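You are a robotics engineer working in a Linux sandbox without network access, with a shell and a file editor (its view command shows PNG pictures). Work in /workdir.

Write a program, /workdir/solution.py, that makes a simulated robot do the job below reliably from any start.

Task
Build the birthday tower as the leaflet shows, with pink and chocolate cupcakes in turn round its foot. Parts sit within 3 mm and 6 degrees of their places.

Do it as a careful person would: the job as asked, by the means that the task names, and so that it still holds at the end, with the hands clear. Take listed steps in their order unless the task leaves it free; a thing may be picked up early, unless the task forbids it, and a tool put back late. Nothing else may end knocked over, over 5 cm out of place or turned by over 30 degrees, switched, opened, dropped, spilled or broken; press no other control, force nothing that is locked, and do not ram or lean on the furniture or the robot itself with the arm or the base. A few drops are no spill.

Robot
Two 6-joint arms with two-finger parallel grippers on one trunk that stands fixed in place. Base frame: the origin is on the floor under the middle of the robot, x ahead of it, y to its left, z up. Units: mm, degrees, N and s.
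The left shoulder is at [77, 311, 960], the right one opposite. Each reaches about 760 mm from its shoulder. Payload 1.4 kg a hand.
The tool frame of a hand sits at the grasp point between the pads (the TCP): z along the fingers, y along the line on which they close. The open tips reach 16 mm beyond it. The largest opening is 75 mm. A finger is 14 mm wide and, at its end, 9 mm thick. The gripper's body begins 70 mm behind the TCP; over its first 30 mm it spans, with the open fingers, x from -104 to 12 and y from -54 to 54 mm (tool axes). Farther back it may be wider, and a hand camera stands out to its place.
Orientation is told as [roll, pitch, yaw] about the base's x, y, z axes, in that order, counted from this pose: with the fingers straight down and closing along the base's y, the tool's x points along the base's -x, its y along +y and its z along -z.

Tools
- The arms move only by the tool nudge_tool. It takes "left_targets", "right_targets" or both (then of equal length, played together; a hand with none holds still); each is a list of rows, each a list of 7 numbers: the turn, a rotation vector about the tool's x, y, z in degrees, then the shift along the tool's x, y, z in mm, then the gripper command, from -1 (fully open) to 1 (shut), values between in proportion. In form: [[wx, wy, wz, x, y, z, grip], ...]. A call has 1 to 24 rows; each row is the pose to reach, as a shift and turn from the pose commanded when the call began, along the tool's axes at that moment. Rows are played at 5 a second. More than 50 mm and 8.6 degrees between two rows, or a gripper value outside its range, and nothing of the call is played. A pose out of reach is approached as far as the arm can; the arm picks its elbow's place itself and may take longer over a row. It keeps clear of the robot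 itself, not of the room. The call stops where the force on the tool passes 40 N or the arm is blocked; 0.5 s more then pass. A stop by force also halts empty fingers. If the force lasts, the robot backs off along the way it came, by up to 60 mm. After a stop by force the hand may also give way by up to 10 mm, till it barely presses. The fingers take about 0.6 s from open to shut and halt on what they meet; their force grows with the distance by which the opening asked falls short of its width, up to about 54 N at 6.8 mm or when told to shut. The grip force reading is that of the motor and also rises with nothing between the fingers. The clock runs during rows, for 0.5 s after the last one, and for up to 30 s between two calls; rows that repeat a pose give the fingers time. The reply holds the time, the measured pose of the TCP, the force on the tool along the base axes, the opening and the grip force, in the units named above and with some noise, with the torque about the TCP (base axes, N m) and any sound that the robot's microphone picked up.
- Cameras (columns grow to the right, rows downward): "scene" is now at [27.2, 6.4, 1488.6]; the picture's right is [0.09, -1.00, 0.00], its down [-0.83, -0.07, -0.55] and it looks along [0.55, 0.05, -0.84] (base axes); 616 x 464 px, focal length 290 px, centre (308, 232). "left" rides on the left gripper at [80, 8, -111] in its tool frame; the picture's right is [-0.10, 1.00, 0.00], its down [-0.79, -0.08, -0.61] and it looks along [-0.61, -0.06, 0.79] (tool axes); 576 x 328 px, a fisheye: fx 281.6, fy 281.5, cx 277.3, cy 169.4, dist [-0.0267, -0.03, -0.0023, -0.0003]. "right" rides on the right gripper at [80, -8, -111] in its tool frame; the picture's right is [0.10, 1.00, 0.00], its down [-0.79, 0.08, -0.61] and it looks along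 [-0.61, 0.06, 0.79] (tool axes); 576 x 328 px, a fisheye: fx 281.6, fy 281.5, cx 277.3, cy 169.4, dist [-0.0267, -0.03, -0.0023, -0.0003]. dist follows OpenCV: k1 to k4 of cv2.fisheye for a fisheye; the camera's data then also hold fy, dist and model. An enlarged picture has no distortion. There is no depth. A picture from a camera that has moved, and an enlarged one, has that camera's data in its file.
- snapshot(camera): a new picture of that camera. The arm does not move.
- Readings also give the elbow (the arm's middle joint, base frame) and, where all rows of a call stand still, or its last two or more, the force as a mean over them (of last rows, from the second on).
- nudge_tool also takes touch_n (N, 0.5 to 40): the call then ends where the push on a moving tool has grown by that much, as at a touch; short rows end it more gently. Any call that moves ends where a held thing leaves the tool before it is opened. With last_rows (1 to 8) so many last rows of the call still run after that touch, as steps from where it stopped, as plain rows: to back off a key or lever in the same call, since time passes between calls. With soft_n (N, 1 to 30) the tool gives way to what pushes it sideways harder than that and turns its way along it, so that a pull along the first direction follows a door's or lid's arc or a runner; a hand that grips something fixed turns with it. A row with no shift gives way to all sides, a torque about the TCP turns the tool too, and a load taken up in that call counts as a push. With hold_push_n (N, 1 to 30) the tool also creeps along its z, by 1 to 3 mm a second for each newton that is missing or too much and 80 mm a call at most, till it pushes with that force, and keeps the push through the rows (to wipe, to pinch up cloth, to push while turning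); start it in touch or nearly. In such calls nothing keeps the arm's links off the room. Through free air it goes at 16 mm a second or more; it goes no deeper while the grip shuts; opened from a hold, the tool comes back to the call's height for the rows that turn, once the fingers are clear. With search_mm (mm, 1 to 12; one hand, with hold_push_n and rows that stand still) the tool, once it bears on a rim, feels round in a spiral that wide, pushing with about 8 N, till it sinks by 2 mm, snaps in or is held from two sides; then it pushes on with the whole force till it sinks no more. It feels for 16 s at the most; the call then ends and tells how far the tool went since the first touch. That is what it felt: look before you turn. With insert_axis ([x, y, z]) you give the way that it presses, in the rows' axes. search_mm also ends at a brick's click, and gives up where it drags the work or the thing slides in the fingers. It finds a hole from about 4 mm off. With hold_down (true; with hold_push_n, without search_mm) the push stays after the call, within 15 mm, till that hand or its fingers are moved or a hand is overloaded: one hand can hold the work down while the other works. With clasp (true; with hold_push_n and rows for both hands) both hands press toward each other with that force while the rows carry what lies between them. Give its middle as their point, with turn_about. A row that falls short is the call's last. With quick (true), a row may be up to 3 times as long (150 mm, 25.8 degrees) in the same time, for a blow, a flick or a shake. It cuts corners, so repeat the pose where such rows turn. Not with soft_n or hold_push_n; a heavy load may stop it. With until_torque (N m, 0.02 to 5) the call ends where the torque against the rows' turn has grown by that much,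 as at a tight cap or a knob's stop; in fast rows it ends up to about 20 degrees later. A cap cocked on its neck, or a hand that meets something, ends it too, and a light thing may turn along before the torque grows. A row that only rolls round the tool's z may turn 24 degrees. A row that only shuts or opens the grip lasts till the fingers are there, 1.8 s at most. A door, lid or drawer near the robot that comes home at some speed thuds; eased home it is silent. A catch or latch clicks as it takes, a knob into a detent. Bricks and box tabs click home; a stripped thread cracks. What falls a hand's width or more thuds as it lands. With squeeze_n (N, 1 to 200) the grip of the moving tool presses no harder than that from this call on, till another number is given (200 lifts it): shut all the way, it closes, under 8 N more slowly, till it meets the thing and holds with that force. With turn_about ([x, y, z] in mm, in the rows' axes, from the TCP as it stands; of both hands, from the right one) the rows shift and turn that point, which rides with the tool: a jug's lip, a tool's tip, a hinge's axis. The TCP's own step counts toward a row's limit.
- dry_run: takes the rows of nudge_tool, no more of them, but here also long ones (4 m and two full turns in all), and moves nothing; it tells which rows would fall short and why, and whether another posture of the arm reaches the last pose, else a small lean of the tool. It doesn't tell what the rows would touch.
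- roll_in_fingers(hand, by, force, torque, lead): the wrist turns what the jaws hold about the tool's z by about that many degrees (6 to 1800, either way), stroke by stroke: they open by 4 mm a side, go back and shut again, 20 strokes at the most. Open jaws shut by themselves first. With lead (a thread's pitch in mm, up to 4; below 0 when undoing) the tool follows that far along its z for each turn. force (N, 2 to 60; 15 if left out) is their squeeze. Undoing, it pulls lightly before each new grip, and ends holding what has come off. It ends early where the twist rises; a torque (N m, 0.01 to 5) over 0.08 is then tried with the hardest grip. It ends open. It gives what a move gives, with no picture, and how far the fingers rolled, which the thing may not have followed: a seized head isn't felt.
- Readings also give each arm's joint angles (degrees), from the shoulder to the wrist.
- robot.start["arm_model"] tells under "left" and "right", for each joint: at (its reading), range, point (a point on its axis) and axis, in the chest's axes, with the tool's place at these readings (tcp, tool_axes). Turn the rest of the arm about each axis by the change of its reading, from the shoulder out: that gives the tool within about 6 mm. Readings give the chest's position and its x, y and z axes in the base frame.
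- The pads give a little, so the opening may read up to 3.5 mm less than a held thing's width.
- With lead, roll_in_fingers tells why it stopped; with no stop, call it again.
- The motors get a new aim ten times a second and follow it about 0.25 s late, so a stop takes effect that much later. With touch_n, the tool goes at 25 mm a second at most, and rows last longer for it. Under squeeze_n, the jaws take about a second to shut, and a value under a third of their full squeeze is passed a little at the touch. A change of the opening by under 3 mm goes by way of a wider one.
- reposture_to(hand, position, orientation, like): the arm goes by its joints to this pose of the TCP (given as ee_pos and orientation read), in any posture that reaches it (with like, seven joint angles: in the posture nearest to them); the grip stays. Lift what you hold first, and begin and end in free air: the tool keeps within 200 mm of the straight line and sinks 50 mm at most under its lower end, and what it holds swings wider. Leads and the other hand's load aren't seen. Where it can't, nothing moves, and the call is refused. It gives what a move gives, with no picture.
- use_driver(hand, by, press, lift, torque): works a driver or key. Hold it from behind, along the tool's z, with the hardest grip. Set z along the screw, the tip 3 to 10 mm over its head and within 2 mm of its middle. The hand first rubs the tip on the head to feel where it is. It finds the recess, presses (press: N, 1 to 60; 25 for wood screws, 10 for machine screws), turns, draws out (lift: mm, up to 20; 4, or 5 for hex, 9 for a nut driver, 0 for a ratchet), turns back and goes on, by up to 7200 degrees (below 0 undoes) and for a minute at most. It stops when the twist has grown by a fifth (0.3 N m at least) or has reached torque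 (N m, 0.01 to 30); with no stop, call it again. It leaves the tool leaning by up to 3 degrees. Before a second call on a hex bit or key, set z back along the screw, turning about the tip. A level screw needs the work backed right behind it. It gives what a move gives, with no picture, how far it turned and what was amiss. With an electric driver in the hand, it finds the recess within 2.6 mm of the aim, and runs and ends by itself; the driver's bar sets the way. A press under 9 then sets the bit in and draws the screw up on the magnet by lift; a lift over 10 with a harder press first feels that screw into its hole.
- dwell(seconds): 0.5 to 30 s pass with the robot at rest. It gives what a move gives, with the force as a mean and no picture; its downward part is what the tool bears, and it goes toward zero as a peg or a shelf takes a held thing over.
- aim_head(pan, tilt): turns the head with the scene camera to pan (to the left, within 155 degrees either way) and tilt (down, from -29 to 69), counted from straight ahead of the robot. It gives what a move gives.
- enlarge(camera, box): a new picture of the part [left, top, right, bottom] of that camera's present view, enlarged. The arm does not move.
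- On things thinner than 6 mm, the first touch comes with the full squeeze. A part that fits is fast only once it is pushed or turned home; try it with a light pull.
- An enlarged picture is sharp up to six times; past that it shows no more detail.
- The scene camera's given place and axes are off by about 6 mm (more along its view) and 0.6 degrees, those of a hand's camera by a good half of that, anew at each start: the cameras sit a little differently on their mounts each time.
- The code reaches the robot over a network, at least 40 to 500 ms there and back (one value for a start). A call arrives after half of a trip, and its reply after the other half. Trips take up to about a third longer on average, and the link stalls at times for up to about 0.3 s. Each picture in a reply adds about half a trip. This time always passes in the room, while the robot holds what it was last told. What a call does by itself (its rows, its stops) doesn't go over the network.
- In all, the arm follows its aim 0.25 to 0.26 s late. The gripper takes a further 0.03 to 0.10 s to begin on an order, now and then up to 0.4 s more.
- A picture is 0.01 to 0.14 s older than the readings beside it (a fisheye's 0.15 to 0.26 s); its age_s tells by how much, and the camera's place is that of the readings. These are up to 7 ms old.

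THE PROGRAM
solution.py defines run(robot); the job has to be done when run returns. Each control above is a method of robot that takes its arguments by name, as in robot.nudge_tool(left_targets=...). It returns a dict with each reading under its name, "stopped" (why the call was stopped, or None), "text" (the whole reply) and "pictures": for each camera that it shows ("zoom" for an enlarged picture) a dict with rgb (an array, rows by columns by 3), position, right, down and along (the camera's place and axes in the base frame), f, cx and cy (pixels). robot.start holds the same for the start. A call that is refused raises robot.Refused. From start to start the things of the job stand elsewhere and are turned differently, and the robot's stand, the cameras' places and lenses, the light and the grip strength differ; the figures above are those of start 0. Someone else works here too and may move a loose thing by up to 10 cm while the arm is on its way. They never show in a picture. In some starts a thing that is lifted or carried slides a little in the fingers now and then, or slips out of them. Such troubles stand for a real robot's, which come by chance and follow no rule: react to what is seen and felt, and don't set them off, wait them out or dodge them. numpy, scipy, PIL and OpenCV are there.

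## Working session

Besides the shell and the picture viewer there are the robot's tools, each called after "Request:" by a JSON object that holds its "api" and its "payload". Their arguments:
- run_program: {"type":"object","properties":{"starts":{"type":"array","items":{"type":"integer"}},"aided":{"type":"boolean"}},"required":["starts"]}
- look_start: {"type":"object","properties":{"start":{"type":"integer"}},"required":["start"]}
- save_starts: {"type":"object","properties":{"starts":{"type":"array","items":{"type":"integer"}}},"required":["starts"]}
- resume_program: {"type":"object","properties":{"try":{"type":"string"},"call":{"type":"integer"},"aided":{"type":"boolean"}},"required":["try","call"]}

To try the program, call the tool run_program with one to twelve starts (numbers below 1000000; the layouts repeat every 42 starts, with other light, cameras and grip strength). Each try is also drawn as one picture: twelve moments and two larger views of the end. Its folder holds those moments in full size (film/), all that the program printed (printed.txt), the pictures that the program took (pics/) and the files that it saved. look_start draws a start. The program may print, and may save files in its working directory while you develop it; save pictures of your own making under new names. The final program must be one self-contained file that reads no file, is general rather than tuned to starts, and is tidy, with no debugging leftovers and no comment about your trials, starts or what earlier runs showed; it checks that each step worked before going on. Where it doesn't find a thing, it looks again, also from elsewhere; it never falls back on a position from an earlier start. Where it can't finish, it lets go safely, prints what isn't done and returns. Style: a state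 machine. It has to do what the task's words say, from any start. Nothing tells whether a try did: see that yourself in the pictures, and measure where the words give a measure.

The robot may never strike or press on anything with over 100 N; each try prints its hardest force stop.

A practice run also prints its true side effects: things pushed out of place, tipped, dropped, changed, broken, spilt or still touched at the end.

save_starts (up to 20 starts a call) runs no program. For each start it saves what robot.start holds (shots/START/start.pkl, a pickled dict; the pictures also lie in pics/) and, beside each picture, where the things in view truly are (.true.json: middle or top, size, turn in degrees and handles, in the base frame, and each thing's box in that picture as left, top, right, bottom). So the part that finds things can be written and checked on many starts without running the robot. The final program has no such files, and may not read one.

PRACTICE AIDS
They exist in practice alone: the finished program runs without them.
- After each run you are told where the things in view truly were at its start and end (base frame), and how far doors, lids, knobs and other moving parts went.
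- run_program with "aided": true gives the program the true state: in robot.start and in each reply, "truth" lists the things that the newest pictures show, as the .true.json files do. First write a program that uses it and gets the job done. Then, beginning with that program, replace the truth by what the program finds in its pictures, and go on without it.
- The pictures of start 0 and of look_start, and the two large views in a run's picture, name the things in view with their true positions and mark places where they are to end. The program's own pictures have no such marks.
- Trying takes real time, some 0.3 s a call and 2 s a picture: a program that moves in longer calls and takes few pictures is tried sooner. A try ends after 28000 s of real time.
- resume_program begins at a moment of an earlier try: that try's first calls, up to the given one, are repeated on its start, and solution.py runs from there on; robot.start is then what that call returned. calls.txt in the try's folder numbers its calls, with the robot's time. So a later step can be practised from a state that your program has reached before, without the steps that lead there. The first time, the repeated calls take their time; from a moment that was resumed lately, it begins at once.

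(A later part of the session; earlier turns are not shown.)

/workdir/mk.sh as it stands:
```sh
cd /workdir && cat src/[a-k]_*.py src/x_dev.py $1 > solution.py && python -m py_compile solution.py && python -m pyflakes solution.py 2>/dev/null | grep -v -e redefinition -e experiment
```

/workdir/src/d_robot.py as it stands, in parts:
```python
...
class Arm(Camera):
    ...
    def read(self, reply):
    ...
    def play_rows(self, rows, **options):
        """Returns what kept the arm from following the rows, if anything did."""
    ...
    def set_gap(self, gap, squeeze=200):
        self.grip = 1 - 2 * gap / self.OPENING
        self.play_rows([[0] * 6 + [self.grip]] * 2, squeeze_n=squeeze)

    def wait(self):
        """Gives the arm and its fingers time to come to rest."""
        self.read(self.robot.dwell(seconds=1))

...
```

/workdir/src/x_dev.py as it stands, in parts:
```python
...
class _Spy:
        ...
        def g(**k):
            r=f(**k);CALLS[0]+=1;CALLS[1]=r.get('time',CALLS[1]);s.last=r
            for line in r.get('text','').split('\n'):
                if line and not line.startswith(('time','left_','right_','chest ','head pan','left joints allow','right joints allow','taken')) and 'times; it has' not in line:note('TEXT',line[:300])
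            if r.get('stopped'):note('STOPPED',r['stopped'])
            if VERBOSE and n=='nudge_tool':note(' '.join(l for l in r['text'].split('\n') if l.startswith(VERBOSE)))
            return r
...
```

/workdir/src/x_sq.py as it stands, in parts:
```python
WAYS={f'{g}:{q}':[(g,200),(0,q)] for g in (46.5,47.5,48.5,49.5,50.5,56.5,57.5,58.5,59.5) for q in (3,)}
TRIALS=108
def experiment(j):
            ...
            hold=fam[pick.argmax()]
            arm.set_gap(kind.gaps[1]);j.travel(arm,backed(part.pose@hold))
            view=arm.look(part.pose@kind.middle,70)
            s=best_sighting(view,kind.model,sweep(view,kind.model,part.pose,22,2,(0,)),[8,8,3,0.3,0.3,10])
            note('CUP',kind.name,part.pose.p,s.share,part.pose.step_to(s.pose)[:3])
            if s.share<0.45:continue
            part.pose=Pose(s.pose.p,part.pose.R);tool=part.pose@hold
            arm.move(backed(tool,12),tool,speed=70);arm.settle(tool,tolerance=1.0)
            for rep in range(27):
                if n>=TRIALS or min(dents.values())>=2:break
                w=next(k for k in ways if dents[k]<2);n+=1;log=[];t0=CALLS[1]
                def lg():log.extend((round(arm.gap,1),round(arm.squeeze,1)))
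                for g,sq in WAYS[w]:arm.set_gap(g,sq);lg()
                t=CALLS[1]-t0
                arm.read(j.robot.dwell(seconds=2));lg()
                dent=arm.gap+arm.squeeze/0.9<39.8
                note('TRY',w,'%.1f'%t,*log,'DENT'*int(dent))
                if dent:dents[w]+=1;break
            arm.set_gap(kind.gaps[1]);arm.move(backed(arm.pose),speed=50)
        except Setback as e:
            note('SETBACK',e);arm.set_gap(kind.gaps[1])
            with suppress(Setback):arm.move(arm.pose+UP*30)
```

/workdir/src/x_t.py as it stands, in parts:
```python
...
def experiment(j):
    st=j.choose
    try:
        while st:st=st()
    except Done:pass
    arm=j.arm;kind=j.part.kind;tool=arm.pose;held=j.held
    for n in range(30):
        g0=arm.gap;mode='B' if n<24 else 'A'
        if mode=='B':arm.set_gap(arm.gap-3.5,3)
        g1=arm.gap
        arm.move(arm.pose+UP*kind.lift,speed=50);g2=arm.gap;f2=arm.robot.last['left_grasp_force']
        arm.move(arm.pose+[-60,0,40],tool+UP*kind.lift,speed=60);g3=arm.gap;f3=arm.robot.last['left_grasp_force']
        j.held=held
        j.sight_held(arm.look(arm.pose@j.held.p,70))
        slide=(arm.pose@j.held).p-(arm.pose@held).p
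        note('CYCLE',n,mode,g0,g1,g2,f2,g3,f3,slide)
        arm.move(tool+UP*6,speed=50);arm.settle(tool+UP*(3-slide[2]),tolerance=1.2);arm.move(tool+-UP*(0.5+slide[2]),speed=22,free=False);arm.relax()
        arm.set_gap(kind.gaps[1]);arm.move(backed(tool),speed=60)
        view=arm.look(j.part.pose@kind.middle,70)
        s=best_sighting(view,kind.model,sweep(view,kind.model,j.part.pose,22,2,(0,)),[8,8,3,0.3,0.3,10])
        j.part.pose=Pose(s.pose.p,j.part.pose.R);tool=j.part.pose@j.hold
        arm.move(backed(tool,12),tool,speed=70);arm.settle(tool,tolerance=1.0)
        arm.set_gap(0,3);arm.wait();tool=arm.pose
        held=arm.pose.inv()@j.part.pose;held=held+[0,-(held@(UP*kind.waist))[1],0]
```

```bash
cd /workdir; f(){ echo == $1 $2; awk -v a=$2 -v b=$3 '$1>=a && $1<=b' runs/057_start$1/notes.txt | grep -v -e TEXT -e SETBACK -e 'survey' -e seated -e trouble| cut -c1-130; }; f 20 173 225; f 24 385 440; f 43 218 300;  grep -c lagging runs/057_*/notes.txt
```

```text
== 20 173
173 306 placed 0.84 [ 1.2  -0.47 -0.79  1.01  1.22  0.09]
173 306 STATE choose
173 306 plan pink cupcake [513.58 137.41 744.  ] 1 6.92 35.0
173 306 STATE fetch
176 312 part 0.67 [ 0.8   0.41 -2.63  0.02  0.02  0.72]
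178 316   settle 1 [-0.49  1.9  -1.36] [ 0.39  0.85 -0.97] [-0.05 -0.1  -0.22]
180 320 gap 41.3 [ 1.08  0.53 -0.53 -0.3  -0.27 -0.37]
182 322 STOPPED stopped in row 7 (left hand): the held thing left the tool; the commanded pose is now the measured one
182 322 STATE recover
184 326 lagging [-0.    0.95  0.37  0.32 -0.   -0.  ]
187 333 lagging [ 0.73  0.29  0.23 -0.09 -1.25  0.44]
194 335 STATE carry
194 335 carry 7.29 0.14
196 352 lagging [ 0.15 -0.14  0.61  0.45  0.41 -0.13]
197 353 STATE insert
198 353 held 0.04 [-0.13  0.02 -0.05 -0.01 -0.05  0.01] 37.5
198 353 slid 0.28 [10.27 -0.32 -2.47  0.08 12.33 -0.05]
198 353 STATE recover
200 357 STATE put_back
200 357 put back [425.84 241.83 770.63] 7.46
203 365   settle 1 [0.59 0.17 0.85] [-0.22  0.25 -0.58] [-0.28 -0.3   0.51]
208 374 lagging [ 0.49  0.48  0.29  0.32 -0.74  0.22]
216 376 STATE choose
216 376 plan pink cupcake [520.4  143.85 744.  ] 1 5.19 25.0
216 376 STATE fetch
219 394 part 0.73 [-0.15  0.12  0.84 -0.   -0.04 -0.04]
220 396   settle 0 [ 0.35 -0.59  0.02] [ 0.35 -0.59  0.02] [-0.17  0.2  -0.23]
222 400 gap 40.1 [-2.88 -1.17  0.34 -0.17  0.53 -0.59]
224 403 STATE carry
224 403 carry 6.89 2.59
225 407 STATE insert
== 24 385
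386 734 lagging [-0.13  0.74  0.62  0.19 -0.58 -0.33]
388 736 part 0.83 [ 0.14  2.02 -0.58  0.02  0.02 -0.04]
389 739   settle 0 [-0.12 -0.49 -1.34] [-0.12 -0.49 -1.34] [-0.1  -0.18 -0.2 ]
391 742 gap 41.4 [-0.54 -1.46 -1.02 -0.26 -0.1  -0.41]
393 746 lagging [-0.    0.67 -0.03 -0.16 -0.    0.  ]
394 748 STATE carry
394 748 carry 8.0 0.69
395 753 STATE insert
396 753 held 0.91 [-0.14 -0.25 -0.21  0.05  0.89 -0.02] 41.4
396 753 in hand [-0.   -0.25  0.24  0.11  0.89 -0.01]
396 753 stand left 0.9 [ 1.51  1.76 -0.49  0.07  0.04  0.07]
396 753 seat [ 0.57 -0.37 18.97] 0.98
401 762   settle 4 [ 1.89 -0.71 -0.84] [ 0.55 -0.23  1.29] [-0.02 -0.01 -0.27]
402 764 STOPPED stopped in row 4 (left hand): the held thing left the tool; the commanded pose is now the measured one
402 764 STATE recover
404 767 STOPPED stopped in row 1 (left hand): the held thing left the tool; the commanded pose is now the measured one
406 775 lagging [-0.04 -0.24  0.84  0.65 -0.58 -0.24]
413 777 STATE carry
413 777 carry 8.0 2.69
415 795 STATE insert
416 795 held 0.44 [-0.6  -0.03  0.12  0.04 -0.16 -0.02] 37.7
416 795 slid 0.89 [  2.01  -0.17   0.08   0.49 -28.42  -0.15]
416 795 in hand [ -0.22  -0.28  -1.91  -5.49 -27.64  -0.35]
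416 795 stand left 0.89 [ 1.18  0.95  0.04 -0.02  0.04  0.25]
416 795 seat [14.57 -1.83 21.49] 28.43
416 795 STATE recover
426 807 STATE carry
426 807 carry 8.0 2.89
429 831 STATE insert
430 831 held 0.94 [ 0.46  0.14 -0.86  0.33 -0.03 -0.02] 37.7
430 831 in hand [ 0.01 -0.11  0.16  0.28  0.17  0.  ]
430 831 stand left 0.84 [-1.24 -0.51  0.3  -0.   -0.69  0.12]
430 831 seat [ 2.27 -0.65 20.61] 0.32
433 836   settle 2 [-0.35  0.6  -0.76] [ 0.48  0.08 -0.85] [-0.1   0.16 -0.26]
434 838 insert [-0.58  0.36 -1.26] [0.01 0.34 0.01]
435 838 grip (0.9428571428571428, 0.819910293724547) (0.8888888888888888, 0.7400055372092993)
435 838 STATE release
439 843 placed 0.63 [ 1.57  1.05 -0.56 -0.06 -1.22  0.  ]
439 843 STATE choose
439 843 STATE turn
439 843 turn [69.3 69.3  0. ] 65.66 [518.56 -45.87 762.  ] (10, 30) 5.92
== 43 218
220 411 part 0.86 [ 0.12  0.45  0.31  0.06  0.03 -0.05]
222 415   settle 1 [-1.43 -1.41 -1.07] [-0.02  0.18 -1.35] [ 0.57 -0.06  0.03]
224 418 gap 39.1 [ 0.07  0.7  -1.5   0.73 -0.13  0.09]
226 422 lagging [-0.    0.39 -0.69 -0.19  0.    0.  ]
227 424 STATE carry
227 424 carry 8.0 1.14
228 425 STOPPED stopped in row 1 (left hand): the held thing left the tool; the commanded pose is now the measured one
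228 425 STATE recover
231 433 lagging [ 0.2  -0.68 -0.64 -0.17 -0.08  0.03]
238 435 STATE carry
238 435 carry 8.0 1.14
240 452 lagging [-0.12  0.66  0.44  0.02 -0.09 -0.1 ]
241 454 STATE insert
242 454 held 0.04 [-0.2  -0.2  -0.07  0.1  -0.11 -0.03] 36.0
242 454 slid 0.27 [13.72  0.3  -4.32 -0.1  31.17  0.08]
242 454 STATE recover
244 458 STATE put_back
244 458 put back [307.2  287.23 772.19] 8.0
247 466   settle 1 [ 0.26 -1.4  -0.03] [ 0.36 -0.47 -0.09] [ 0.29 -0.35  0.38]
259 477 STATE choose
259 477 plan pink cupcake [466.34 284.42 744.  ] 0 6.92 35.0
259 477 STATE fetch
262 494 part 0.53 [-0.26 -4.3   0.37  0.02 -0.   -0.02]
263 497   settle 0 [ 0.29  0.69 -0.22] [ 0.29  0.69 -0.22] [-0.16 -0.01  0.19]
265 501 gap 32.9 [-2.54  0.75 -1.24 -0.12  0.49  0.04]
267 504 STATE carry
267 504 carry 7.1 0.04
268 508 STATE insert
269 508 held 0.85 [ 0.55 -0.56  0.49 -0.62 -0.36  0.36] 32.9
269 508 in hand [-0.39 -0.42 -0.73  0.41 -0.69  0.05]
269 508 stand left 0.87 [-0.31  0.23  0.03 -0.1   0.16 -0.15]
269 508 seat [-3.1   1.45 15.49] 0.47
271 512   settle 1 [-0.27  0.04 -1.7 ] [-0.48  0.51 -0.16] [-0.    0.01  0.15]
272 513 insert [ 1.52 -0.69  0.88] [ 0.16  0.35 -0.06]
273 513 grip (0.8157894736842105, -0.17295518809078203) (0.8205128205128205, 0.010814871644129198)
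273 513 STATE release
277 518 placed 0.6 [ 2.61 -2.6  -0.51 -1.18 -0.35 -6.52]
277 518 STATE choose
277 518 STATE turn
277 518 turn [69.3 69.3  0. ] 64.19 [443.35  -8.36 762.  ] (0, 20) 6.34
280 522 stand left 0.9 [-0.28  0.25 -0.9  -0.    0.08 -0.1 ]
281 524 lagging [ 0.01  0.3   0.28 -0.77  0.06 -0.09]
283 528   settle 1 [-1.72  1.65 -8.37] [-1.07  0.95 -0.81] [ 0.17  0.1  -0.07]
284 529 ring gap 48.6
287 536 lag [-2.52 -9.28  0.    0.    0.   -3.01]
289 538 stand left 0.89 [-1.66 -1.57  0.53  0.08 -0.13 -0.46]
289 538 STATE choose
289 538 STATE turn
289 538 turn [ 69.3 -69.3   0. ] 33.57 [443.35  -8.36 762.  ] (0, 20) 6.34
292 546 stand left 0.92 [ 0.96  0.89 -0.52 -0.14  0.12 -0.08]
295 551   settle 2 [-1.53  0.33 -7.68] [-1.48  0.95 -1.03] [-0.19 -0.19  0.06]
296 553 ring gap 48.5
299 558 lag [-5.   -8.45  0.    0.    0.   -3.35]
runs/057_start20/notes.txt:69
runs/057_start21/notes.txt:23
runs/057_start22/notes.txt:34
runs/057_start24/notes.txt:39
runs/057_start43/notes.txt:21
runs/057_start61/notes.txt:28
runs/057_start63/notes.txt:36
runs/057_start64/notes.txt:38
```

```bash
cd /workdir; for f in $(grep -l ' TRY ' runs/*/notes.txt); do echo == $f $(grep -c ' TRY ' $f); grep -h '^WAYS' $(dirname $f)/solution.py | cut -c1-330; grep ' TRY ' $f | grep DENT | cut -d' ' -f4- | cut -c1-90 | head -8; done; python - <<'EOF'
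import glob,numpy as np
for a in ['04[0-9]','050','051','052','057']:
    G=[]
    for run in sorted(glob.glob('/workdir/runs/'+a+'_*')):
        soft=False
        try:L=open(run+'/notes.txt')
        except:continue
        for l in L:
            w=l.split()
            if len(w)<4:continue
            if w[2]=='plan':soft='cupcake' in l
            if w[2]=='gap' and soft:G.append((float(w[3]),run[-11:]))
    G.sort();print(a,len(G),G[:7],np.percentile([g for g,_ in G],[25,50,75,95,100]) if G else '')
EOF
```

```text
== runs/048_start43/notes.txt 240
WAYS={'0/4':[(0,4)],'0/3':[(0,3)],'0/2':[(0,2)],'0/1':[(0,1)],'38/200':[(38,200)],'38/4':[(38,4)],'38/7':[(38,7)],'37/2':[(37,2)]}
38/7 2.2 37.7 11.5 37.8 1.1 DENT
38/200 1.7 38.2 0.0 38.3 1.0 DENT
38/200 1.8 38.3 0.3 38.2 0.9 DENT
38/7 2.6 37.6 2.1 37.6 1.8 DENT
38/4 2.1 40.1 2.1 38.1 0.3 DENT
== runs/048_start45/notes.txt 116
WAYS={'0/4':[(0,4)],'0/3':[(0,3)],'0/2':[(0,2)],'0/1':[(0,1)],'38/200':[(38,200)],'38/4':[(38,4)],'38/7':[(38,7)],'37/2':[(37,2)]}
38/200 1.3 38.0 0.0 38.1 1.1 DENT
0/2 2.6 37.5 1.2 33.2 5.5 DENT
38/200 1.5 38.5 0.4 38.4 0.9 DENT
38/7 1.9 39.6 5.2 38.5 0.9 DENT
38/7 2.1 38.2 11.1 38.2 1.0 DENT
37/2 2.1 36.3 4.2 37.0 1.4 DENT
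38/4 2.0 38.5 7.2 38.1 1.2 DENT
== runs/048_start9/notes.txt 108
WAYS={'0/4':[(0,4)],'0/3':[(0,3)],'0/2':[(0,2)],'0/1':[(0,1)],'38/200':[(38,200)],'38/4':[(38,4)],'38/7':[(38,7)],'37/2':[(37,2)]}
0/1 2.7 36.8 14.7 31.2 3.2 DENT
38/7 2.3 37.2 9.9 38.0 0.1 DENT
38/4 2.4 37.7 1.0 37.7 1.0 DENT
0/1 2.3 37.5 10.4 30.8 2.7 DENT
38/200 1.5 38.6 0.1 37.6 0.9 DENT
38/200 1.2 37.3 4.1 38.0 0.5 DENT
== runs/049_start45/notes.txt 150
WAYS={'0/4>2':[(0,4),(0,2)],'0/4>1':[(0,4),(0,1)],'0/3.4':[(0,3.4)],'0/3>2':[(0,3),(0,2)],'0/5>2.5':[(0,5),(0,2.5)]}
0/3.4 2.3 33.3 3.0 33.4 2.6 DENT
0/4>2 4.4 33.9 1.9 32.8 5.3 32.8 6.0 DENT
== runs/049_start9/notes.txt 150
WAYS={'0/4>2':[(0,4),(0,2)],'0/4>1':[(0,4),(0,1)],'0/3.4':[(0,3.4)],'0/3>2':[(0,3),(0,2)],'0/5>2.5':[(0,5),(0,2.5)]}
0/4>2 3.2 35.9 5.1 35.6 4.0 35.6 3.1 DENT
0/4>2 3.6 39.7 2.5 33.0 8.9 31.6 5.4 DENT
0/3>2 3.0 36.9 2.9 36.5 2.2 36.5 2.6 DENT
0/3>2 3.3 40.2 1.9 33.5 10.3 33.3 5.6 DENT
== runs/050_start45/notes.txt 108
WAYS={f'{g}:{q}':[(g,200),(0,q)] for g in (46.5,47.5,48.5,49.5,50.5,56.5,57.5,58.5,59.5) for q in (3,)}
58.5:3 3.1 58.7 0.1 37.5 3.3 37.5 1.7 DENT
57.5:3 2.9 57.8 0.1 41.6 2.4 33.4 1.6 DENT
== runs/050_start9/notes.txt 108
WAYS={f'{g}:{q}':[(g,200),(0,q)] for g in (46.5,47.5,48.5,49.5,50.5,56.5,57.5,58.5,59.5) for q in (3,)}
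04[0-9] 141 [(33.9, '044_start43'), (34.2, '044_start45'), (35.9, '043_start19'), (37.5, '043_start18'), (37.7, '044_start47'), (37.8, '043_start19'), (38.0, '044_start55')] [39.2 39.5 39.9 40.6 41.2]
050 0 [] 
051 81 [(37.2, '051_start60'), (37.3, '051_start58'), (37.5, '051_start50'), (38.0, '051_start54'), (38.2, '051_start53'), (38.6, '051_start52'), (38.8, '051_start43')] [39.2 39.6 40.  40.4 40.5]
052 79 [(37.6, '052_start29'), (37.7, '052_start25'), (37.9, '052_start20'), (37.9, '052_start23'), (37.9, '052_start26'), (38.1, '052_start21'), (38.4, '052_start25')] [39.35 39.6  40.2  40.71 41.6 ]
057 68 [(32.9, '057_start43'), (33.7, '057_start43'), (37.4, '057_start20'), (37.7, '057_start64'), (37.8, '057_start64'), (38.6, '057_start24'), (38.6, '057_start61')] [39.275 39.6   40.1   41.125 41.6  ]
```

```bash
cd /workdir; python - <<'EOF'
s=open('src/x_sq.py').read()
s=s.replace(s.split('\n')[0],"WAYS={'46>42.7>39.4':[(46,200),(42.7,200),(39.4,200)],'43>39.5':[(43,200),(39.5,200)],'42>38.6':[(42,200),(38.6,200)],'46>39.5':[(46,200),(39.5,200)],'ramp':[(np.linspace(58,39.3,16),200)],'steps':[(np.repeat([52,46,42.7,39.4],2),200)]}")
s=s.replace('TRIALS=108','TRIALS=120').replace('range(27)','range(30)')
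s=s.replace("def lg():log.extend((round(arm.gap,1),round(arm.squeeze,1)))","F=lambda:j.robot.last['left_grasp_force']\n                def lg():log.extend((round(arm.gap,1),round(F(),1)))")
s=s.replace("for g,sq in WAYS[w]:arm.set_gap(g,sq);lg()","arm.set_gap(58)\n                for g,sq in WAYS[w]:\n                    if np.ndim(g):arm.grip=float(1-2*g[-1]/75);arm.play_rows([[0]*6+[float(1-2*x/75)] for x in g],squeeze_n=sq)\n                    else:arm.set_gap(g,sq)\n                    lg()")
s=s.replace("arm.gap+arm.squeeze/0.9<39.8","arm.gap+F()/0.9<40.3").replace('seconds=2','seconds=1')
open('src/x_sq.py','w').write(s)
EOF
sh mk.sh src/x_sq.py
```

```text
(no output)
```

Request:
{"api": "run_program", "payload": {"starts": [43,24]}}

```text
start 43: the program ran to its end; ended at 891 s after 552 calls; force stops 0; side effects: tw cupcake0 broken; tw cupcake2 broken; tw cupcake4 broken; tw cupcake5 broken; tw cupcake7 broken; picture: runs/058_start43/film.png
truly, at the start (base frame, mm): blue tower stand middle [373.0, -45.0, 759.0], turned -13.0 degrees; pink cupcake middle [317.0, 284.0, 769.0], turned -3.0 degrees; chocolate cupcake middle [313.0, 206.0, 769.0], turned 44.0 degrees; pink cupcake middle [389.0, 202.0, 769.0], turned 91.0 degrees; chocolate cupcake middle [393.0, 279.0, 769.0], turned 138.0 degrees; pink cupcake middle [469.0, 275.0, 769.0], turned -175.0 degrees; chocolate cupcake middle [459.0, 172.0, 769.0], turned -101.0 degrees; pink cupcake middle [549.0, 288.0, 769.0], turned 37.0 degrees; chocolate cupcake middle [541.0, 193.0, 769.0], turned -34.0 degrees; gold pillar middle [366.0, -261.0, 809.0], turned -100.0 degrees; striped candle middle [317.0, -252.0, 786.0], turned -100.0 degrees; gold pillar middle [358.0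, -308.0, 809.0], turned -100.0 degrees; striped candle middle [309.0, -300.0, 786.0], turned -100.0 degrees; gold pillar middle [350.0, -355.0, 809.0], turned -100.0 degrees; striped candle middle [301.0, -347.0, 786.0], turned -100.0 degrees; gold pillar middle [342.0, -403.0, 809.0], turned -100.0 degrees
truly, at the end (base frame, mm): blue tower stand middle [373.0, -45.0, 759.0], turned -13.0 degrees; pink cupcake middle [317.0, 283.0, 769.0], turned -3.0 degrees; chocolate cupcake middle [314.0, 207.0, 769.0], turned 43.0 degrees; pink cupcake middle [389.0, 202.0, 769.0], turned 90.0 degrees; chocolate cupcake middle [393.0, 281.0, 769.0], turned 137.0 degrees; pink cupcake middle [469.0, 275.0, 769.0], turned -175.0 degrees; chocolate cupcake middle [480.0, 193.0, 769.0], turned -99.0 degrees; pink cupcake middle [549.0, 289.0, 769.0], turned 37.0 degrees; chocolate cupcake middle [542.0, 195.0, 769.0], turned -33.0 degrees; gold pillar middle [366.0, -261.0, 809.0], turned -100.0 degrees; striped candle middle [317.0, -252.0, 786.0], turned -100.0 degrees; gold pillar middle [358.0, -308.0, 809.0], turned -100.0 degrees; striped candle middle [309.0, -300.0, 786.0], turned -100.0 degrees; gold pillar middle [350.0, -355.0, 809.0], turned -100.0 degrees; striped candle middle [301.0, -347.0, 786.0], turned -100.0 degrees; gold pillar middle [342.0, -403.0, 809.0], turned -100.0 degrees

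start 24: the program ran to its end; ended at 301 s after 168 calls; force stops 0; side effects: tw cupcake0 broken; tw cupcake1 broken; tw cupcake2 broken; tw cupcake3 broken; tw cupcake4 broken; tw cupcake5 broken; picture: runs/058_start24/film.png
truly, at the start (base frame, mm): blue tower stand middle [605.0, -77.0, 759.0], turned -87.0 degrees; pink cupcake middle [492.0, 250.0, 769.0], turned -10.0 degrees; chocolate cupcake middle [479.0, 173.0, 769.0], turned 37.0 degrees; pink cupcake middle [553.0, 160.0, 769.0], turned 84.0 degrees; chocolate cupcake middle [567.0, 236.0, 769.0], turned 131.0 degrees; pink cupcake middle [642.0, 223.0, 769.0], turned 178.0 degrees; chocolate cupcake middle [628.0, 146.0, 769.0], turned -135.0 degrees; pink cupcake middle [717.0, 209.0, 769.0], turned -88.0 degrees; chocolate cupcake middle [718.0, 131.0, 769.0], turned 21.0 degrees; gold pillar middle [504.0, -311.0, 809.0], turned -100.0 degrees; striped candle middle [455.0, -303.0, 786.0], turned -100.0 degrees; gold pillar middle [496.0, -359.0, 809.0], turned -100.0 degrees; striped candle middle [447.0, -350.0, 786.0], turned -100.0 degrees; gold pillar middle [488.0, -406.0, 809.0], turned -100.0 degrees; striped candle middle [438.0, -397.0, 786.0], turned -100.0 degrees; gold pillar middle [480.0, -453.0, 809.0], turned -100.0 degrees
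truly, at the end (base frame, mm): blue tower stand middle [605.0, -77.0, 759.0], turned -87.0 degrees; pink cupcake middle [493.0, 250.0, 769.0], turned -10.0 degrees; chocolate cupcake middle [479.0, 173.0, 769.0], turned 37.0 degrees; pink cupcake middle [553.0, 157.0, 769.0], turned 84.0 degrees; chocolate cupcake middle [568.0, 237.0, 769.0], turned 131.0 degrees; pink cupcake middle [642.0, 223.0, 769.0], turned 178.0 degrees; chocolate cupcake middle [628.0, 146.0, 769.0], turned -135.0 degrees; pink cupcake middle [717.0, 209.0, 769.0], turned -88.0 degrees; chocolate cupcake middle [718.0, 131.0, 769.0], turned 21.0 degrees; gold pillar middle [504.0, -311.0, 809.0], turned -100.0 degrees; striped candle middle [455.0, -303.0, 786.0], turned -100.0 degrees; gold pillar middle [496.0, -359.0, 809.0], turned -100.0 degrees; striped candle middle [447.0, -350.0, 786.0], turned -100.0 degrees; gold pillar middle [488.0, -406.0, 809.0], turned -100.0 degrees; striped candle middle [438.0, -397.0, 786.0], turned -100.0 degrees; gold pillar middle [480.0, -453.0, 809.0], turned -100.0 degrees
```

```bash
cd /workdir; cat > tmp/sq.py <<'EOF'
import sys,glob,numpy as np,collections
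for run in sorted(glob.glob('/workdir/runs/'+sys.argv[1]+'_*')):
    D=collections.defaultdict(list);print(run[-11:])
    for l in open(run+'/notes.txt'):
        w=l.split()
        if len(w)>3 and w[2]=='TRY':
            v=[float(x) for x in w[4:] if x!='DENT'];D[w[3]].append(v)
            if 'DENT' in l:print('  ',l.strip())
        elif 'SETBACK' in l or 'Error' in l or 'STOPPED' in l:print('  ',l.strip()[:120])
    for k,v in D.items():
        v=np.array(v);print(k,len(v),'mean',v.mean(0).round(1),'sd',v.std(0).round(1)[-2:],'min',v.min(0)[-2:],'max',v.max(0)[-2:])
EOF
python tmp/sq.py 058
```

```text
058_start24
   45 89 STOPPED stopped in row 2 (left hand): the held thing left the tool; the commanded pose is now the measured one
   46 91 STOPPED stopped in row 2 (left hand): the held thing left the tool; the commanded pose is now the measured one
   51 99 TRY 42>38.6 4.6 41.3 0.6 37.4 3.1 38.7 1.2 DENT
   61 114 STOPPED stopped in row 2 (left hand): the held thing left the tool; the commanded pose is now the measured one
   67 128 STOPPED stopped in row 8 (left hand): the held thing left the tool; the commanded pose is now the measured one
   68 130 TRY steps 4.2 39.0 0.0 39.3 0.7 DENT
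   77 144 STOPPED stopped in row 2 (left hand): the held thing left the tool; the commanded pose is now the measured one
   82 152 STOPPED stopped in row 2 (left hand): the held thing left the tool; the commanded pose is now the measured one
   90 164 STOPPED stopped in row 2 (left hand): the held thing left the tool; the commanded pose is now the measured one
   93 172 STOPPED stopped in row 16 (left hand): the held thing left the tool; the commanded pose is now the measured one
   94 173 TRY ramp 6.2 38.2 1.9 39.3 0.6 DENT
   103 190 STOPPED stopped in row 8 (left hand): the held thing left the tool; the commanded pose is now the measured one
   108 197 STOPPED stopped in row 2 (left hand): the held thing left the tool; the commanded pose is now the measured one
   112 203 STOPPED stopped in row 2 (left hand): the held thing left the tool; the commanded pose is now the measured one
   117 212 TRY 42>38.6 4.5 41.4 0.3 38.3 0.7 38.3 0.8 DENT
   129 234 STOPPED stopped in row 2 (left hand): the held thing left the tool; the commanded pose is now the measured one
   132 242 STOPPED stopped in row 16 (left hand): the held thing left the tool; the commanded pose is now the measured one
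   135 249 STOPPED stopped in row 8 (left hand): the held thing left the tool; the commanded pose is now the measured one
   136 250 TRY steps 4.4 39.1 0.8 39.1 1.0 DENT
   148 270 STOPPED stopped in row 2 (left hand): the held thing left the tool; the commanded pose is now the measured one
   149 271 STOPPED stopped in row 2 (left hand): the held thing left the tool; the commanded pose is now the measured one
   152 275 STOPPED stopped in row 2 (left hand): the held thing left the tool; the commanded pose is now the measured one
   153 276 STOPPED stopped in row 2 (left hand): the held thing left the tool; the commanded pose is now the measured one
   157 282 STOPPED stopped in row 2 (left hand): the held thing left the tool; the commanded pose is now the measured one
   158 284 TRY 46>39.5 4.1 45.9 0.0 42.0 0.6 39.3 0.6 DENT
   162 291 SETBACK the left arm finds no clear way
   166 298 SETBACK the left arm finds no clear way
46>42.7>39.4 4 mean [ 5.6 46.2  0.1 43.4  0.8 39.6  5.3 40.1  1.5] sd [1.6 1.6] min [38.6  0. ] max [42.7  4.1]
43>39.5 4 mean [ 4.2 43.9  0.4 39.4  0.8 39.6  1.1] sd [0.4 0.2] min [39.2  0.8] max [40.2  1.4]
42>38.6 3 mean [ 4.6 41.5  0.3 37.8  1.8 38.8  2.4] sd [0.5 1.9] min [38.3  0.8] max [39.5  5.1]
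46>39.5 4 mean [ 5.1 45.8  0.  41.6  1.  39.5  1.8] sd [0.2 0.9] min [39.3  0.6] max [39.8  3. ]
ramp 3 mean [ 6.2 39.8  2.  37.5  7. ] sd [3.7 6. ] min [32.4  0.6] max [40.9 15. ]
steps 3 mean [ 4.2 40.   0.5 37.4  7.6] sd [2.5 9.6] min [33.9  0.7] max [39.3 21.2]
058_start43
   41 82 STOPPED stopped in row 2 (left hand): the held thing left the tool; the commanded pose is now the measured one
   42 83 STOPPED stopped in row 2 (left hand): the held thing left the tool; the commanded pose is now the measured one
   45 87 STOPPED stopped in row 2 (left hand): the held thing left the tool; the commanded pose is now the measured one
   46 89 STOPPED stopped in row 2 (left hand): the held thing left the tool; the commanded pose is now the measured one
   49 93 STOPPED stopped in row 2 (left hand): the held thing left the tool; the commanded pose is now the measured one
   54 100 STOPPED stopped in row 2 (left hand): the held thing left the tool; the commanded pose is now the measured one
   60 113 STOPPED stopped in row 8 (left hand): the held thing left the tool; the commanded pose is now the measured one
   65 119 STOPPED stopped in row 2 (left hand): the held thing left the tool; the commanded pose is now the measured one
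   69 124 STOPPED stopped in row 2 (left hand): the held thing left the tool; the commanded pose is now the measured one
   74 132 TRY 42>38.6 4.3 42.0 0.1 39.0 1.7 39.0 1.1 DENT
   84 147 STOPPED stopped in row 2 (left hand): the held thing left the tool; the commanded pose is now the measured one
   90 160 STOPPED stopped in row 8 (left hand): the held thing left the tool; the commanded pose is now the measured one
   95 167 STOPPED stopped in row 2 (left hand): the held thing left the tool; the commanded pose is now the measured one
   99 172 STOPPED stopped in row 2 (left hand): the held thing left the tool; the commanded pose is now the measured one
   103 178 STOPPED stopped in row 2 (left hand): the held thing left the tool; the commanded pose is now the measured one
   104 179 TRY 42>38.6 3.9 41.8 0.6 38.2 2.1 38.2 1.6 DENT
   118 203 STOPPED stopped in row 16 (left hand): the held thing left the tool; the commanded pose is now the measured one
   121 209 STOPPED stopped in row 8 (left hand): the held thing left the tool; the commanded pose is now the measured one
   125 214 STOPPED stopped in row 2 (left hand): the held thing left the tool; the commanded pose is now the measured one
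   126 215 STOPPED stopped in row 2 (left hand): the held thing left the tool; the commanded pose is now the measured one
   129 220 STOPPED stopped in row 2 (left hand): the held thing left the tool; the commanded pose is now the measured one
   130 221 STOPPED stopped in row 2 (left hand): the held thing left the tool; the commanded pose is now the measured one
   137 234 STOPPED stopped in row 16 (left hand): the held thing left the tool; the commanded pose is now the measured one
   138 235 TRY ramp 5.6 38.9 0.0 39.0 0.8 DENT
   147 250 STOPPED stopped in row 8 (left hand): the held thing left the tool; the commanded pose is now the measured one
   152 257 STOPPED stopped in row 2 (left hand): the held thing left the tool; the commanded pose is now the measured one
   155 261 STOPPED stopped in row 2 (left hand): the held thing left the tool; the commanded pose is now the measured one
   156 262 STOPPED stopped in row 2 (left hand): the held thing left the tool; the commanded pose is now the measured one
   166 280 STOPPED stopped in row 8 (left hand): the held thing left the tool; the commanded pose is now the measured one
   170 286 STOPPED stopped in row 2 (left hand): the held thing left the tool; the commanded pose is now the measured one
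   171 287 STOPPED stopped in row 2 (left hand): the held thing left the tool; the commanded pose is now the measured one
   174 291 STOPPED stopped in row 2 (left hand): the held thing left the tool; the commanded pose is now the measured one
   175 293 STOPPED stopped in row 2 (left hand): the held thing left the tool; the commanded pose is now the measured one
   182 305 STOPPED stopped in row 16 (left hand): the held thing left the tool; the commanded pose is now the measured one
   185 311 STOPPED stopped in row 8 (left hand): the held thing left the tool; the commanded pose is now the measured one
   189 316 STOPPED stopped in row 2 (left hand): the held thing left the tool; the commanded pose is now the measured one
   190 318 STOPPED stopped in row 2 (left hand): the held thing left the tool; the commanded pose is now the measured one
   193 322 STOPPED stopped in row 2 (left hand): the held thing left the tool; the commanded pose is now the measured one
   194 324 STOPPED stopped in row 2 (left hand): the held thing left the tool; the commanded pose is now the measured one
   204 342 STOPPED stopped in row 8 (left hand): the held thing left the tool; the commanded pose is now the measured one
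   209 348 STOPPED stopped in row 2 (left hand): the held thing left the tool; the commanded pose is now the measured one
   212 352 STOPPED stopped in row 2 (left hand): the held thing left the tool; the commanded pose is now the measured one
   223 371 STOPPED stopped in row 8 (left hand): the held thing left the tool; the commanded pose is now the measured one
   228 378 STOPPED stopped in row 2 (left hand): the held thing left the tool; the commanded pose is now the measured one
   231 382 STOPPED stopped in row 2 (left hand): the held thing left the tool; the commanded pose is now the measured one
   232 383 STOPPED stopped in row 2 (left hand): the held thing left the tool; the commanded pose is now the measured one
   239 396 STOPPED stopped in row 16 (left hand): the held thing left the tool; the commanded pose is now the measured one
   242 402 STOPPED stopped in row 8 (left hand): the held thing left the tool; the commanded pose is now the measured one
   246 407 STOPPED stopped in row 2 (left hand): the held thing left the tool; the commanded pose is now the measured one
   247 409 STOPPED stopped in row 2 (left hand): the held thing left the tool; the commanded pose is now the measured one
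   250 413 STOPPED stopped in row 2 (left hand): the held thing left the tool; the commanded pose is now the measured one
   255 420 STOPPED stopped in row 2 (left hand): the held thing left the tool; the commanded pose is now the measured one
   267 442 STOPPED stopped in row 8 (left hand): the held thing left the tool; the commanded pose is now the measured one
   271 447 STOPPED stopped in row 2 (left hand): the held thing left the tool; the commanded pose is now the measured one
   275 453 STOPPED stopped in row 2 (left hand): the held thing left the tool; the commanded pose is now the measured one
   276 454 STOPPED stopped in row 2 (left hand): the held thing left the tool; the commanded pose is now the measured one
   286 473 STOPPED stopped in row 8 (left hand): the held thing left the tool; the commanded pose is now the measured one
   290 479 STOPPED stopped in row 2 (left hand): the held thing left the tool; the commanded pose is now the measured one
   291 480 STOPPED stopped in row 2 (left hand): the held thing left the tool; the commanded pose is now the measured one
   295 485 STOPPED stopped in row 2 (left hand): the held thing left the tool; the commanded pose is now the measured one
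   299 491 STOPPED stopped in row 2 (left hand): the held thing left the tool; the commanded pose is now the measured one
   302 498 STOPPED stopped in row 16 (left hand): the held thing left the tool; the commanded pose is now the measured one
   305 504 STOPPED stopped in row 8 (left hand): the held thing left the tool; the commanded pose is now the measured one
   309 509 STOPPED stopped in row 2 (left hand): the held thing left the tool; the commanded pose is now the measured one
   310 511 STOPPED stopped in row 2 (left hand): the held thing left the tool; the commanded pose is now the measured one
   314 517 STOPPED stopped in row 2 (left hand): the held thing left the tool; the commanded pose is now the measured one
   318 522 STOPPED stopped in row 2 (left hand): the held thing left the tool; the commanded pose is now the measured one
   321 531 STOPPED stopped in row 16 (left hand): the held thing left the tool; the commanded pose is now the measured one
   324 536 STOPPED stopped in row 8 (left hand): the held thing left the tool; the commanded pose is now the measured one
   329 543 STOPPED stopped in row 2 (left hand): the held thing left the tool; the commanded pose is now the measured one
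   333 549 STOPPED stopped in row 2 (left hand): the held thing left the tool; the commanded pose is now the measured one
   337 554 STOPPED stopped in row 2 (left hand): the held thing left the tool; the commanded pose is now the measured one
   340 562 STOPPED stopped in row 16 (left hand): the held thing left the tool; the commanded pose is now the measured one
   343 567 STOPPED stopped in row 8 (left hand): the held thing left the tool; the commanded pose is now the measured one
   349 575 TRY 46>42.7>39.4 4.6 46.6 0.1 42.4 0.2 39.4 0.8 39.4 0.7 DENT
   358 589 STOPPED stopped in row 2 (left hand): the held thing left the tool; the commanded pose is now the measured one
   359 590 STOPPED stopped in row 2 (left hand): the held thing left the tool; the commanded pose is now the measured one
   366 603 STOPPED stopped in row 16 (left hand): the held thing left the tool; the commanded pose is now the measured one
   369 608 STOPPED stopped in row 8 (left hand): the held thing left the tool; the commanded pose is now the measured one
   373 614 STOPPED stopped in row 2 (left hand): the held thing left the tool; the commanded pose is now the measured one
   374 615 STOPPED stopped in row 2 (left hand): the held thing left the tool; the commanded pose is now the measured one
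   377 619 STOPPED stopped in row 2 (left hand): the held thing left the tool; the commanded pose is now the measured one
   378 620 STOPPED stopped in row 2 (left hand): the held thing left the tool; the commanded pose is now the measured one
   382 626 STOPPED stopped in row 2 (left hand): the held thing left the tool; the commanded pose is now the measured one
   388 639 STOPPED stopped in row 8 (left hand): the held thing left the tool; the commanded pose is now the measured one
   393 651 STOPPED stopped in row 2 (left hand): the held thing left the tool; the commanded pose is now the measured one
   396 655 STOPPED stopped in row 2 (left hand): the held thing left the tool; the commanded pose is now the measured one
   397 656 STOPPED stopped in row 2 (left hand): the held thing left the tool; the commanded pose is now the measured one
   407 675 STOPPED stopped in row 6 (left hand): the held thing left the tool; the commanded pose is now the measured one
   411 680 STOPPED stopped in row 2 (left hand): the held thing left the tool; the commanded pose is now the measured one
   412 681 STOPPED stopped in row 2 (left hand): the held thing left the tool; the commanded pose is now the measured one
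   415 686 STOPPED stopped in row 2 (left hand): the held thing left the tool; the commanded pose is now the measured one
   416 687 STOPPED stopped in row 2 (left hand): the held thing left the tool; the commanded pose is now the measured one
   420 692 STOPPED stopped in row 2 (left hand): the held thing left the tool; the commanded pose is now the measured one
   423 699 STOPPED stopped in row 16 (left hand): the held thing left the tool; the commanded pose is now the measured one
   424 701 TRY ramp 5.5 39.4 0.0 38.9 0.8 DENT
   432 714 STOPPED stopped in row 8 (left hand): the held thing left the tool; the commanded pose is now the measured one
   436 720 STOPPED stopped in row 2 (left hand): the held thing left the tool; the commanded pose is now the measured one
   437 721 STOPPED stopped in row 2 (left hand): the held thing left the tool; the commanded pose is now the measured one
   440 726 STOPPED stopped in row 2 (left hand): the held thing left the tool; the commanded pose is now the measured one
   445 732 STOPPED stopped in row 2 (left hand): the held thing left the tool; the commanded pose is now the measured one
   448 738 STOPPED stopped in row 8 (left hand): the held thing left the tool; the commanded pose is now the measured one
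   452 743 STOPPED stopped in row 2 (left hand): the held thing left the tool; the commanded pose is now the measured one
   453 745 STOPPED stopped in row 2 (left hand): the held thing left the tool; the commanded pose is now the measured one
   456 749 STOPPED stopped in row 2 (left hand): the held thing left the tool; the commanded pose is now the measured one
   461 756 STOPPED stopped in row 2 (left hand): the held thing left the tool; the commanded pose is now the measured one
   464 761 STOPPED stopped in row 8 (left hand): the held thing left the tool; the commanded pose is now the measured one
   468 766 STOPPED stopped in row 2 (left hand): the held thing left the tool; the commanded pose is now the measured one
   469 768 STOPPED stopped in row 2 (left hand): the held thing left the tool; the commanded pose is now the measured one
   472 772 STOPPED stopped in row 2 (left hand): the held thing left the tool; the commanded pose is now the measured one
   477 779 STOPPED stopped in row 2 (left hand): the held thing left the tool; the commanded pose is now the measured one
   484 790 STOPPED stopped in row 2 (left hand): the held thing left the tool; the commanded pose is now the measured one
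   485 792 STOPPED stopped in row 2 (left hand): the held thing left the tool; the commanded pose is now the measured one
   488 796 STOPPED stopped in row 2 (left hand): the held thing left the tool; the commanded pose is now the measured one
   493 802 STOPPED stopped in row 2 (left hand): the held thing left the tool; the commanded pose is now the measured one
   501 814 STOPPED stopped in row 2 (left hand): the held thing left the tool; the commanded pose is now the measured one
   505 820 STOPPED stopped in row 2 (left hand): the held thing left the tool; the commanded pose is now the measured one
   506 822 TRY 43>39.5 3.9 42.9 0.1 39.2 0.5 39.4 0.8 DENT
   520 844 STOPPED stopped in row 8 (left hand): the held thing left the tool; the commanded pose is now the measured one
   524 849 STOPPED stopped in row 2 (left hand): the held thing left the tool; the commanded pose is now the measured one
   525 850 STOPPED stopped in row 2 (left hand): the held thing left the tool; the commanded pose is now the measured one
   528 854 STOPPED stopped in row 2 (left hand): the held thing left the tool; the commanded pose is now the measured one
   529 856 STOPPED stopped in row 2 (left hand): the held thing left the tool; the commanded pose is now the measured one
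   533 861 STOPPED stopped in row 2 (left hand): the held thing left the tool; the commanded pose is now the measured one
   536 867 STOPPED stopped in row 8 (left hand): the held thing left the tool; the commanded pose is now the measured one
   540 873 STOPPED stopped in row 2 (left hand): the held thing left the tool; the commanded pose is now the measured one
   541 874 STOPPED stopped in row 2 (left hand): the held thing left the tool; the commanded pose is now the measured one
   544 878 STOPPED stopped in row 2 (left hand): the held thing left the tool; the commanded pose is now the measured one
   545 880 STOPPED stopped in row 2 (left hand): the held thing left the tool; the commanded pose is now the measured one
   549 885 STOPPED stopped in row 2 (left hand): the held thing left the tool; the commanded pose is now the measured one
46>42.7>39.4 25 mean [ 5.2 45.9  0.1 43.1  0.7 40.7  2.3 39.3  2.7] sd [0.4 0.7] min [38.7  0.7] max [39.9  3.5]
43>39.5 25 mean [ 3.9 43.9  0.7 40.3  1.7 39.6  2.6] sd [0.4 0.9] min [38.7  0.8] max [40.6  6.1]
42>38.6 3 mean [ 4.  43.1  0.3 38.8  2.1 38.8  1.9] sd [0.4 0.8] min [38.2  1.1] max [39.2  3.1]
46>39.5 25 mean [ 3.8 46.   0.1 40.2  2.1 39.7  2.5] sd [0.3 0.7] min [39.   1.3] max [40.1  3.9]
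ramp 18 mean [ 5.7 39.6  2.  39.5  2.2] sd [0.3 0.7] min [38.9  0.8] max [40.1  3.5]
steps 24 mean [ 3.9 40.8  1.8 39.6  2.7] sd [0.9 1.5] min [38.8  1. ] max [43.4  9. ]
```

```bash
cd /workdir; sed -i "s/ or 'STOPPED' in l//;s/if 'DENT' in l:print('  ',l.strip())/pass/" tmp/sq.py; python - <<'EOF'
import sys,glob,numpy as np,collections
np.set_printoptions(linewidth=200,suppress=True)
D=collections.defaultdict(list)
for run in sorted(glob.glob('/workdir/runs/04[89]_*')+glob.glob('/workdir/runs/050_*')):
    for l in open(run+'/notes.txt'):
        w=l.split()
        if len(w)>3 and w[2]=='TRY':
            v=[float(x) for x in w[4:] if x!='DENT'];k=w[3]
            if ':' in k:k='from%d'%(float(k.split(':')[0])//5*5)
            D[k].append(v)
for k,v in D.items():
    v=np.array(v);print(k,len(v),'med',np.median(v,0).round(1),'| final gap pct',np.percentile(v[:,-2],[0,5,25,75,95,100]).round(1),'| force',np.percentile(v[:,-1],[0,5,95,100]).round(1),'| moved>1 in dwell',(abs(v[:,-2]-v[:,-4])>1).sum())
for k in ('0/4','0/3','0/5>2.5'):print(k,' '.join('%.1f/%.1f'%(r[1],r[2]) for r in D[k][:45]))
EOF
```

```text
0/4 69 med [ 2.  39.5  2.9 39.3  3. ] | final gap pct [34.9 36.5 38.5 39.6 40.  40.3] | force [2.1 2.4 5.9 6.6] | moved>1 in dwell 13
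0/3 69 med [ 2.  39.7  3.2 39.5  2.8] | final gap pct [36.2 37.8 39.2 39.9 40.5 41.6] | force [1.6 1.9 3.7 4.9] | moved>1 in dwell 4
0/2 69 med [ 2.1 39.8  3.1 39.4  2.9] | final gap pct [33.2 36.3 38.6 40.1 41.5 41.9] | force [1.  1.5 4.4 6.2] | moved>1 in dwell 12
0/1 60 med [ 2.  42.   1.4 42.   1.2] | final gap pct [30.8 37.7 40.9 43.1 43.7 44. ] | force [0.3 0.6 3.  4.9] | moved>1 in dwell 4
38/200 29 med [ 1.3 38.5  3.2 38.2  3.7] | final gap pct [31.3 37.3 38.1 38.5 38.8 40.9] | force [ 0.5  0.7  6.1 14.9] | moved>1 in dwell 9
38/4 67 med [ 2.  39.7  2.9 39.3  2.9] | final gap pct [37.6 38.  38.9 39.7 40.  40.4] | force [0.3 1.6 3.6 3.9] | moved>1 in dwell 11
38/7 35 med [ 2.1 38.7  5.4 38.5  3.4] | final gap pct [36.3 37.2 38.2 38.7 38.9 39. ] | force [0.1 1.  4.6 6.2] | moved>1 in dwell 9
37/2 66 med [ 2.1 39.8  3.1 39.7  2.8] | final gap pct [37.  38.  38.6 40.3 41.4 41.7] | force [1.  1.5 4.2 4.5] | moved>1 in dwell 5
0/4>2 37 med [ 2.9 39.6  3.4 39.3  3.3 39.3  3.1] | final gap pct [31.6 35.  36.9 39.7 40.  41. ] | force [2.  2.3 5.4 6. ] | moved>1 in dwell 1
0/4>1 68 med [ 3.  39.4  3.3 39.   3.1 39.   3. ] | final gap pct [29.6 36.4 37.4 39.5 39.8 40.5] | force [ 2.   2.3  4.9 10.2] | moved>1 in dwell 2
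0/3.4 68 med [ 2.  39.3  3.4 39.2  2.8] | final gap pct [33.2 35.5 37.9 39.6 40.2 40.4] | force [1.5 2.2 4.5 6.6] | moved>1 in dwell 13
0/3>2 59 med [ 3.  39.4  3.3 39.3  2.7 39.3  2.8] | final gap pct [33.3 36.5 38.4 39.9 40.8 41.7] | force [1.1 1.9 3.7 5.6] | moved>1 in dwell 0
0/5>2.5 68 med [ 3.  39.1  3.4 37.7  3.7 37.7  3.4] | final gap pct [33.8 35.9 36.5 38.9 39.9 40.2] | force [2.3 2.5 6.3 6.6] | moved>1 in dwell 0
from45 96 med [ 2.5 48.   0.  39.3  3.2 39.1  2.8] | final gap pct [33.3 35.7 37.9 39.7 40.4 41.6] | force [1.4 1.9 5.4 6.5] | moved>1 in dwell 11
from50 24 med [ 2.6 50.6  0.  39.8  3.4 39.2  2.8] | final gap pct [34.4 37.3 38.5 40.  40.3 40.5] | force [1.5 1.8 3.8 5.1] | moved>1 in dwell 3
from55 96 med [ 3.1 58.   0.1 39.7  3.1 39.2  2.7] | final gap pct [33.4 36.6 38.3 39.8 40.3 41.6] | force [1.6 1.8 4.1 5.7] | moved>1 in dwell 13
0/4 39.5/2.3 39.2/2.4 39.3/3.0 39.8/2.6 40.3/3.5 38.5/3.1 39.0/2.8 38.8/2.6 39.5/2.5 39.5/5.0 39.9/3.2 39.5/3.5 39.5/3.4 40.1/3.0 39.3/2.9 40.3/2.0 39.6/2.5 37.3/5.8 39.5/2.8 39.6/2.6 39.7/3.0 40.3/2.6 40.0/2.1 39.4/2.6 40.7/2.2 39.8/2.6 40.0/3.1 39.7/2.8 39.5/3.0 39.1/3.4 39.6/3.3 39.5/2.9 39.4/2.8 39.7/2.2 40.1/3.6 40.2/3.0 40.5/2.4 39.1/2.8 39.2/2.6 39.5/2.7 39.2/3.0 40.3/2.4 40.1/2.9 39.2/3.6 39.5/3.4
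0/3 39.3/2.8 39.8/2.6 39.4/2.6 40.9/4.4 41.8/1.9 39.4/3.0 39.1/3.1 38.9/3.5 40.0/2.2 42.1/9.3 39.9/3.2 40.1/2.4 38.9/3.3 39.6/2.4 41.0/1.9 39.7/2.3 39.6/3.3 39.3/3.5 39.8/2.6 39.7/2.7 39.6/2.4 39.9/3.0 39.1/2.9 40.0/3.0 39.6/2.5 39.3/2.9 39.1/2.8 40.0/2.2 40.2/2.3 39.2/3.5 40.2/2.2 39.7/3.0 39.7/4.1 39.5/3.5 39.7/4.0 40.3/4.5 40.4/4.1 39.5/3.5 42.1/1.3 39.7/4.1 39.5/5.0 40.3/4.9 41.6/2.2 39.8/3.3 39.6/3.4
0/5>2.5 38.5/3.3 38.4/8.6 39.2/3.0 39.4/3.1 40.3/8.5 39.1/2.8 39.2/3.5 39.1/2.8 38.4/3.1 39.2/2.3 37.0/3.9 37.6/3.8 37.5/3.3 37.9/3.6 39.3/3.6 40.0/3.8 40.6/2.5 39.3/3.7 40.0/3.7 39.7/3.4 40.2/3.5 40.0/2.9 40.1/3.6 40.6/4.5 39.6/4.6 40.0/3.4 41.4/8.8 41.2/11.2 41.6/7.7 39.1/10.4 38.7/2.5 36.9/3.3 38.3/11.6 37.1/4.3 37.5/2.6 37.9/3.8 39.2/2.4 39.5/2.7 38.9/3.1 39.2/2.4 38.3/3.5 39.4/3.0 39.6/8.4 40.2/9.3 38.4/3.5
```

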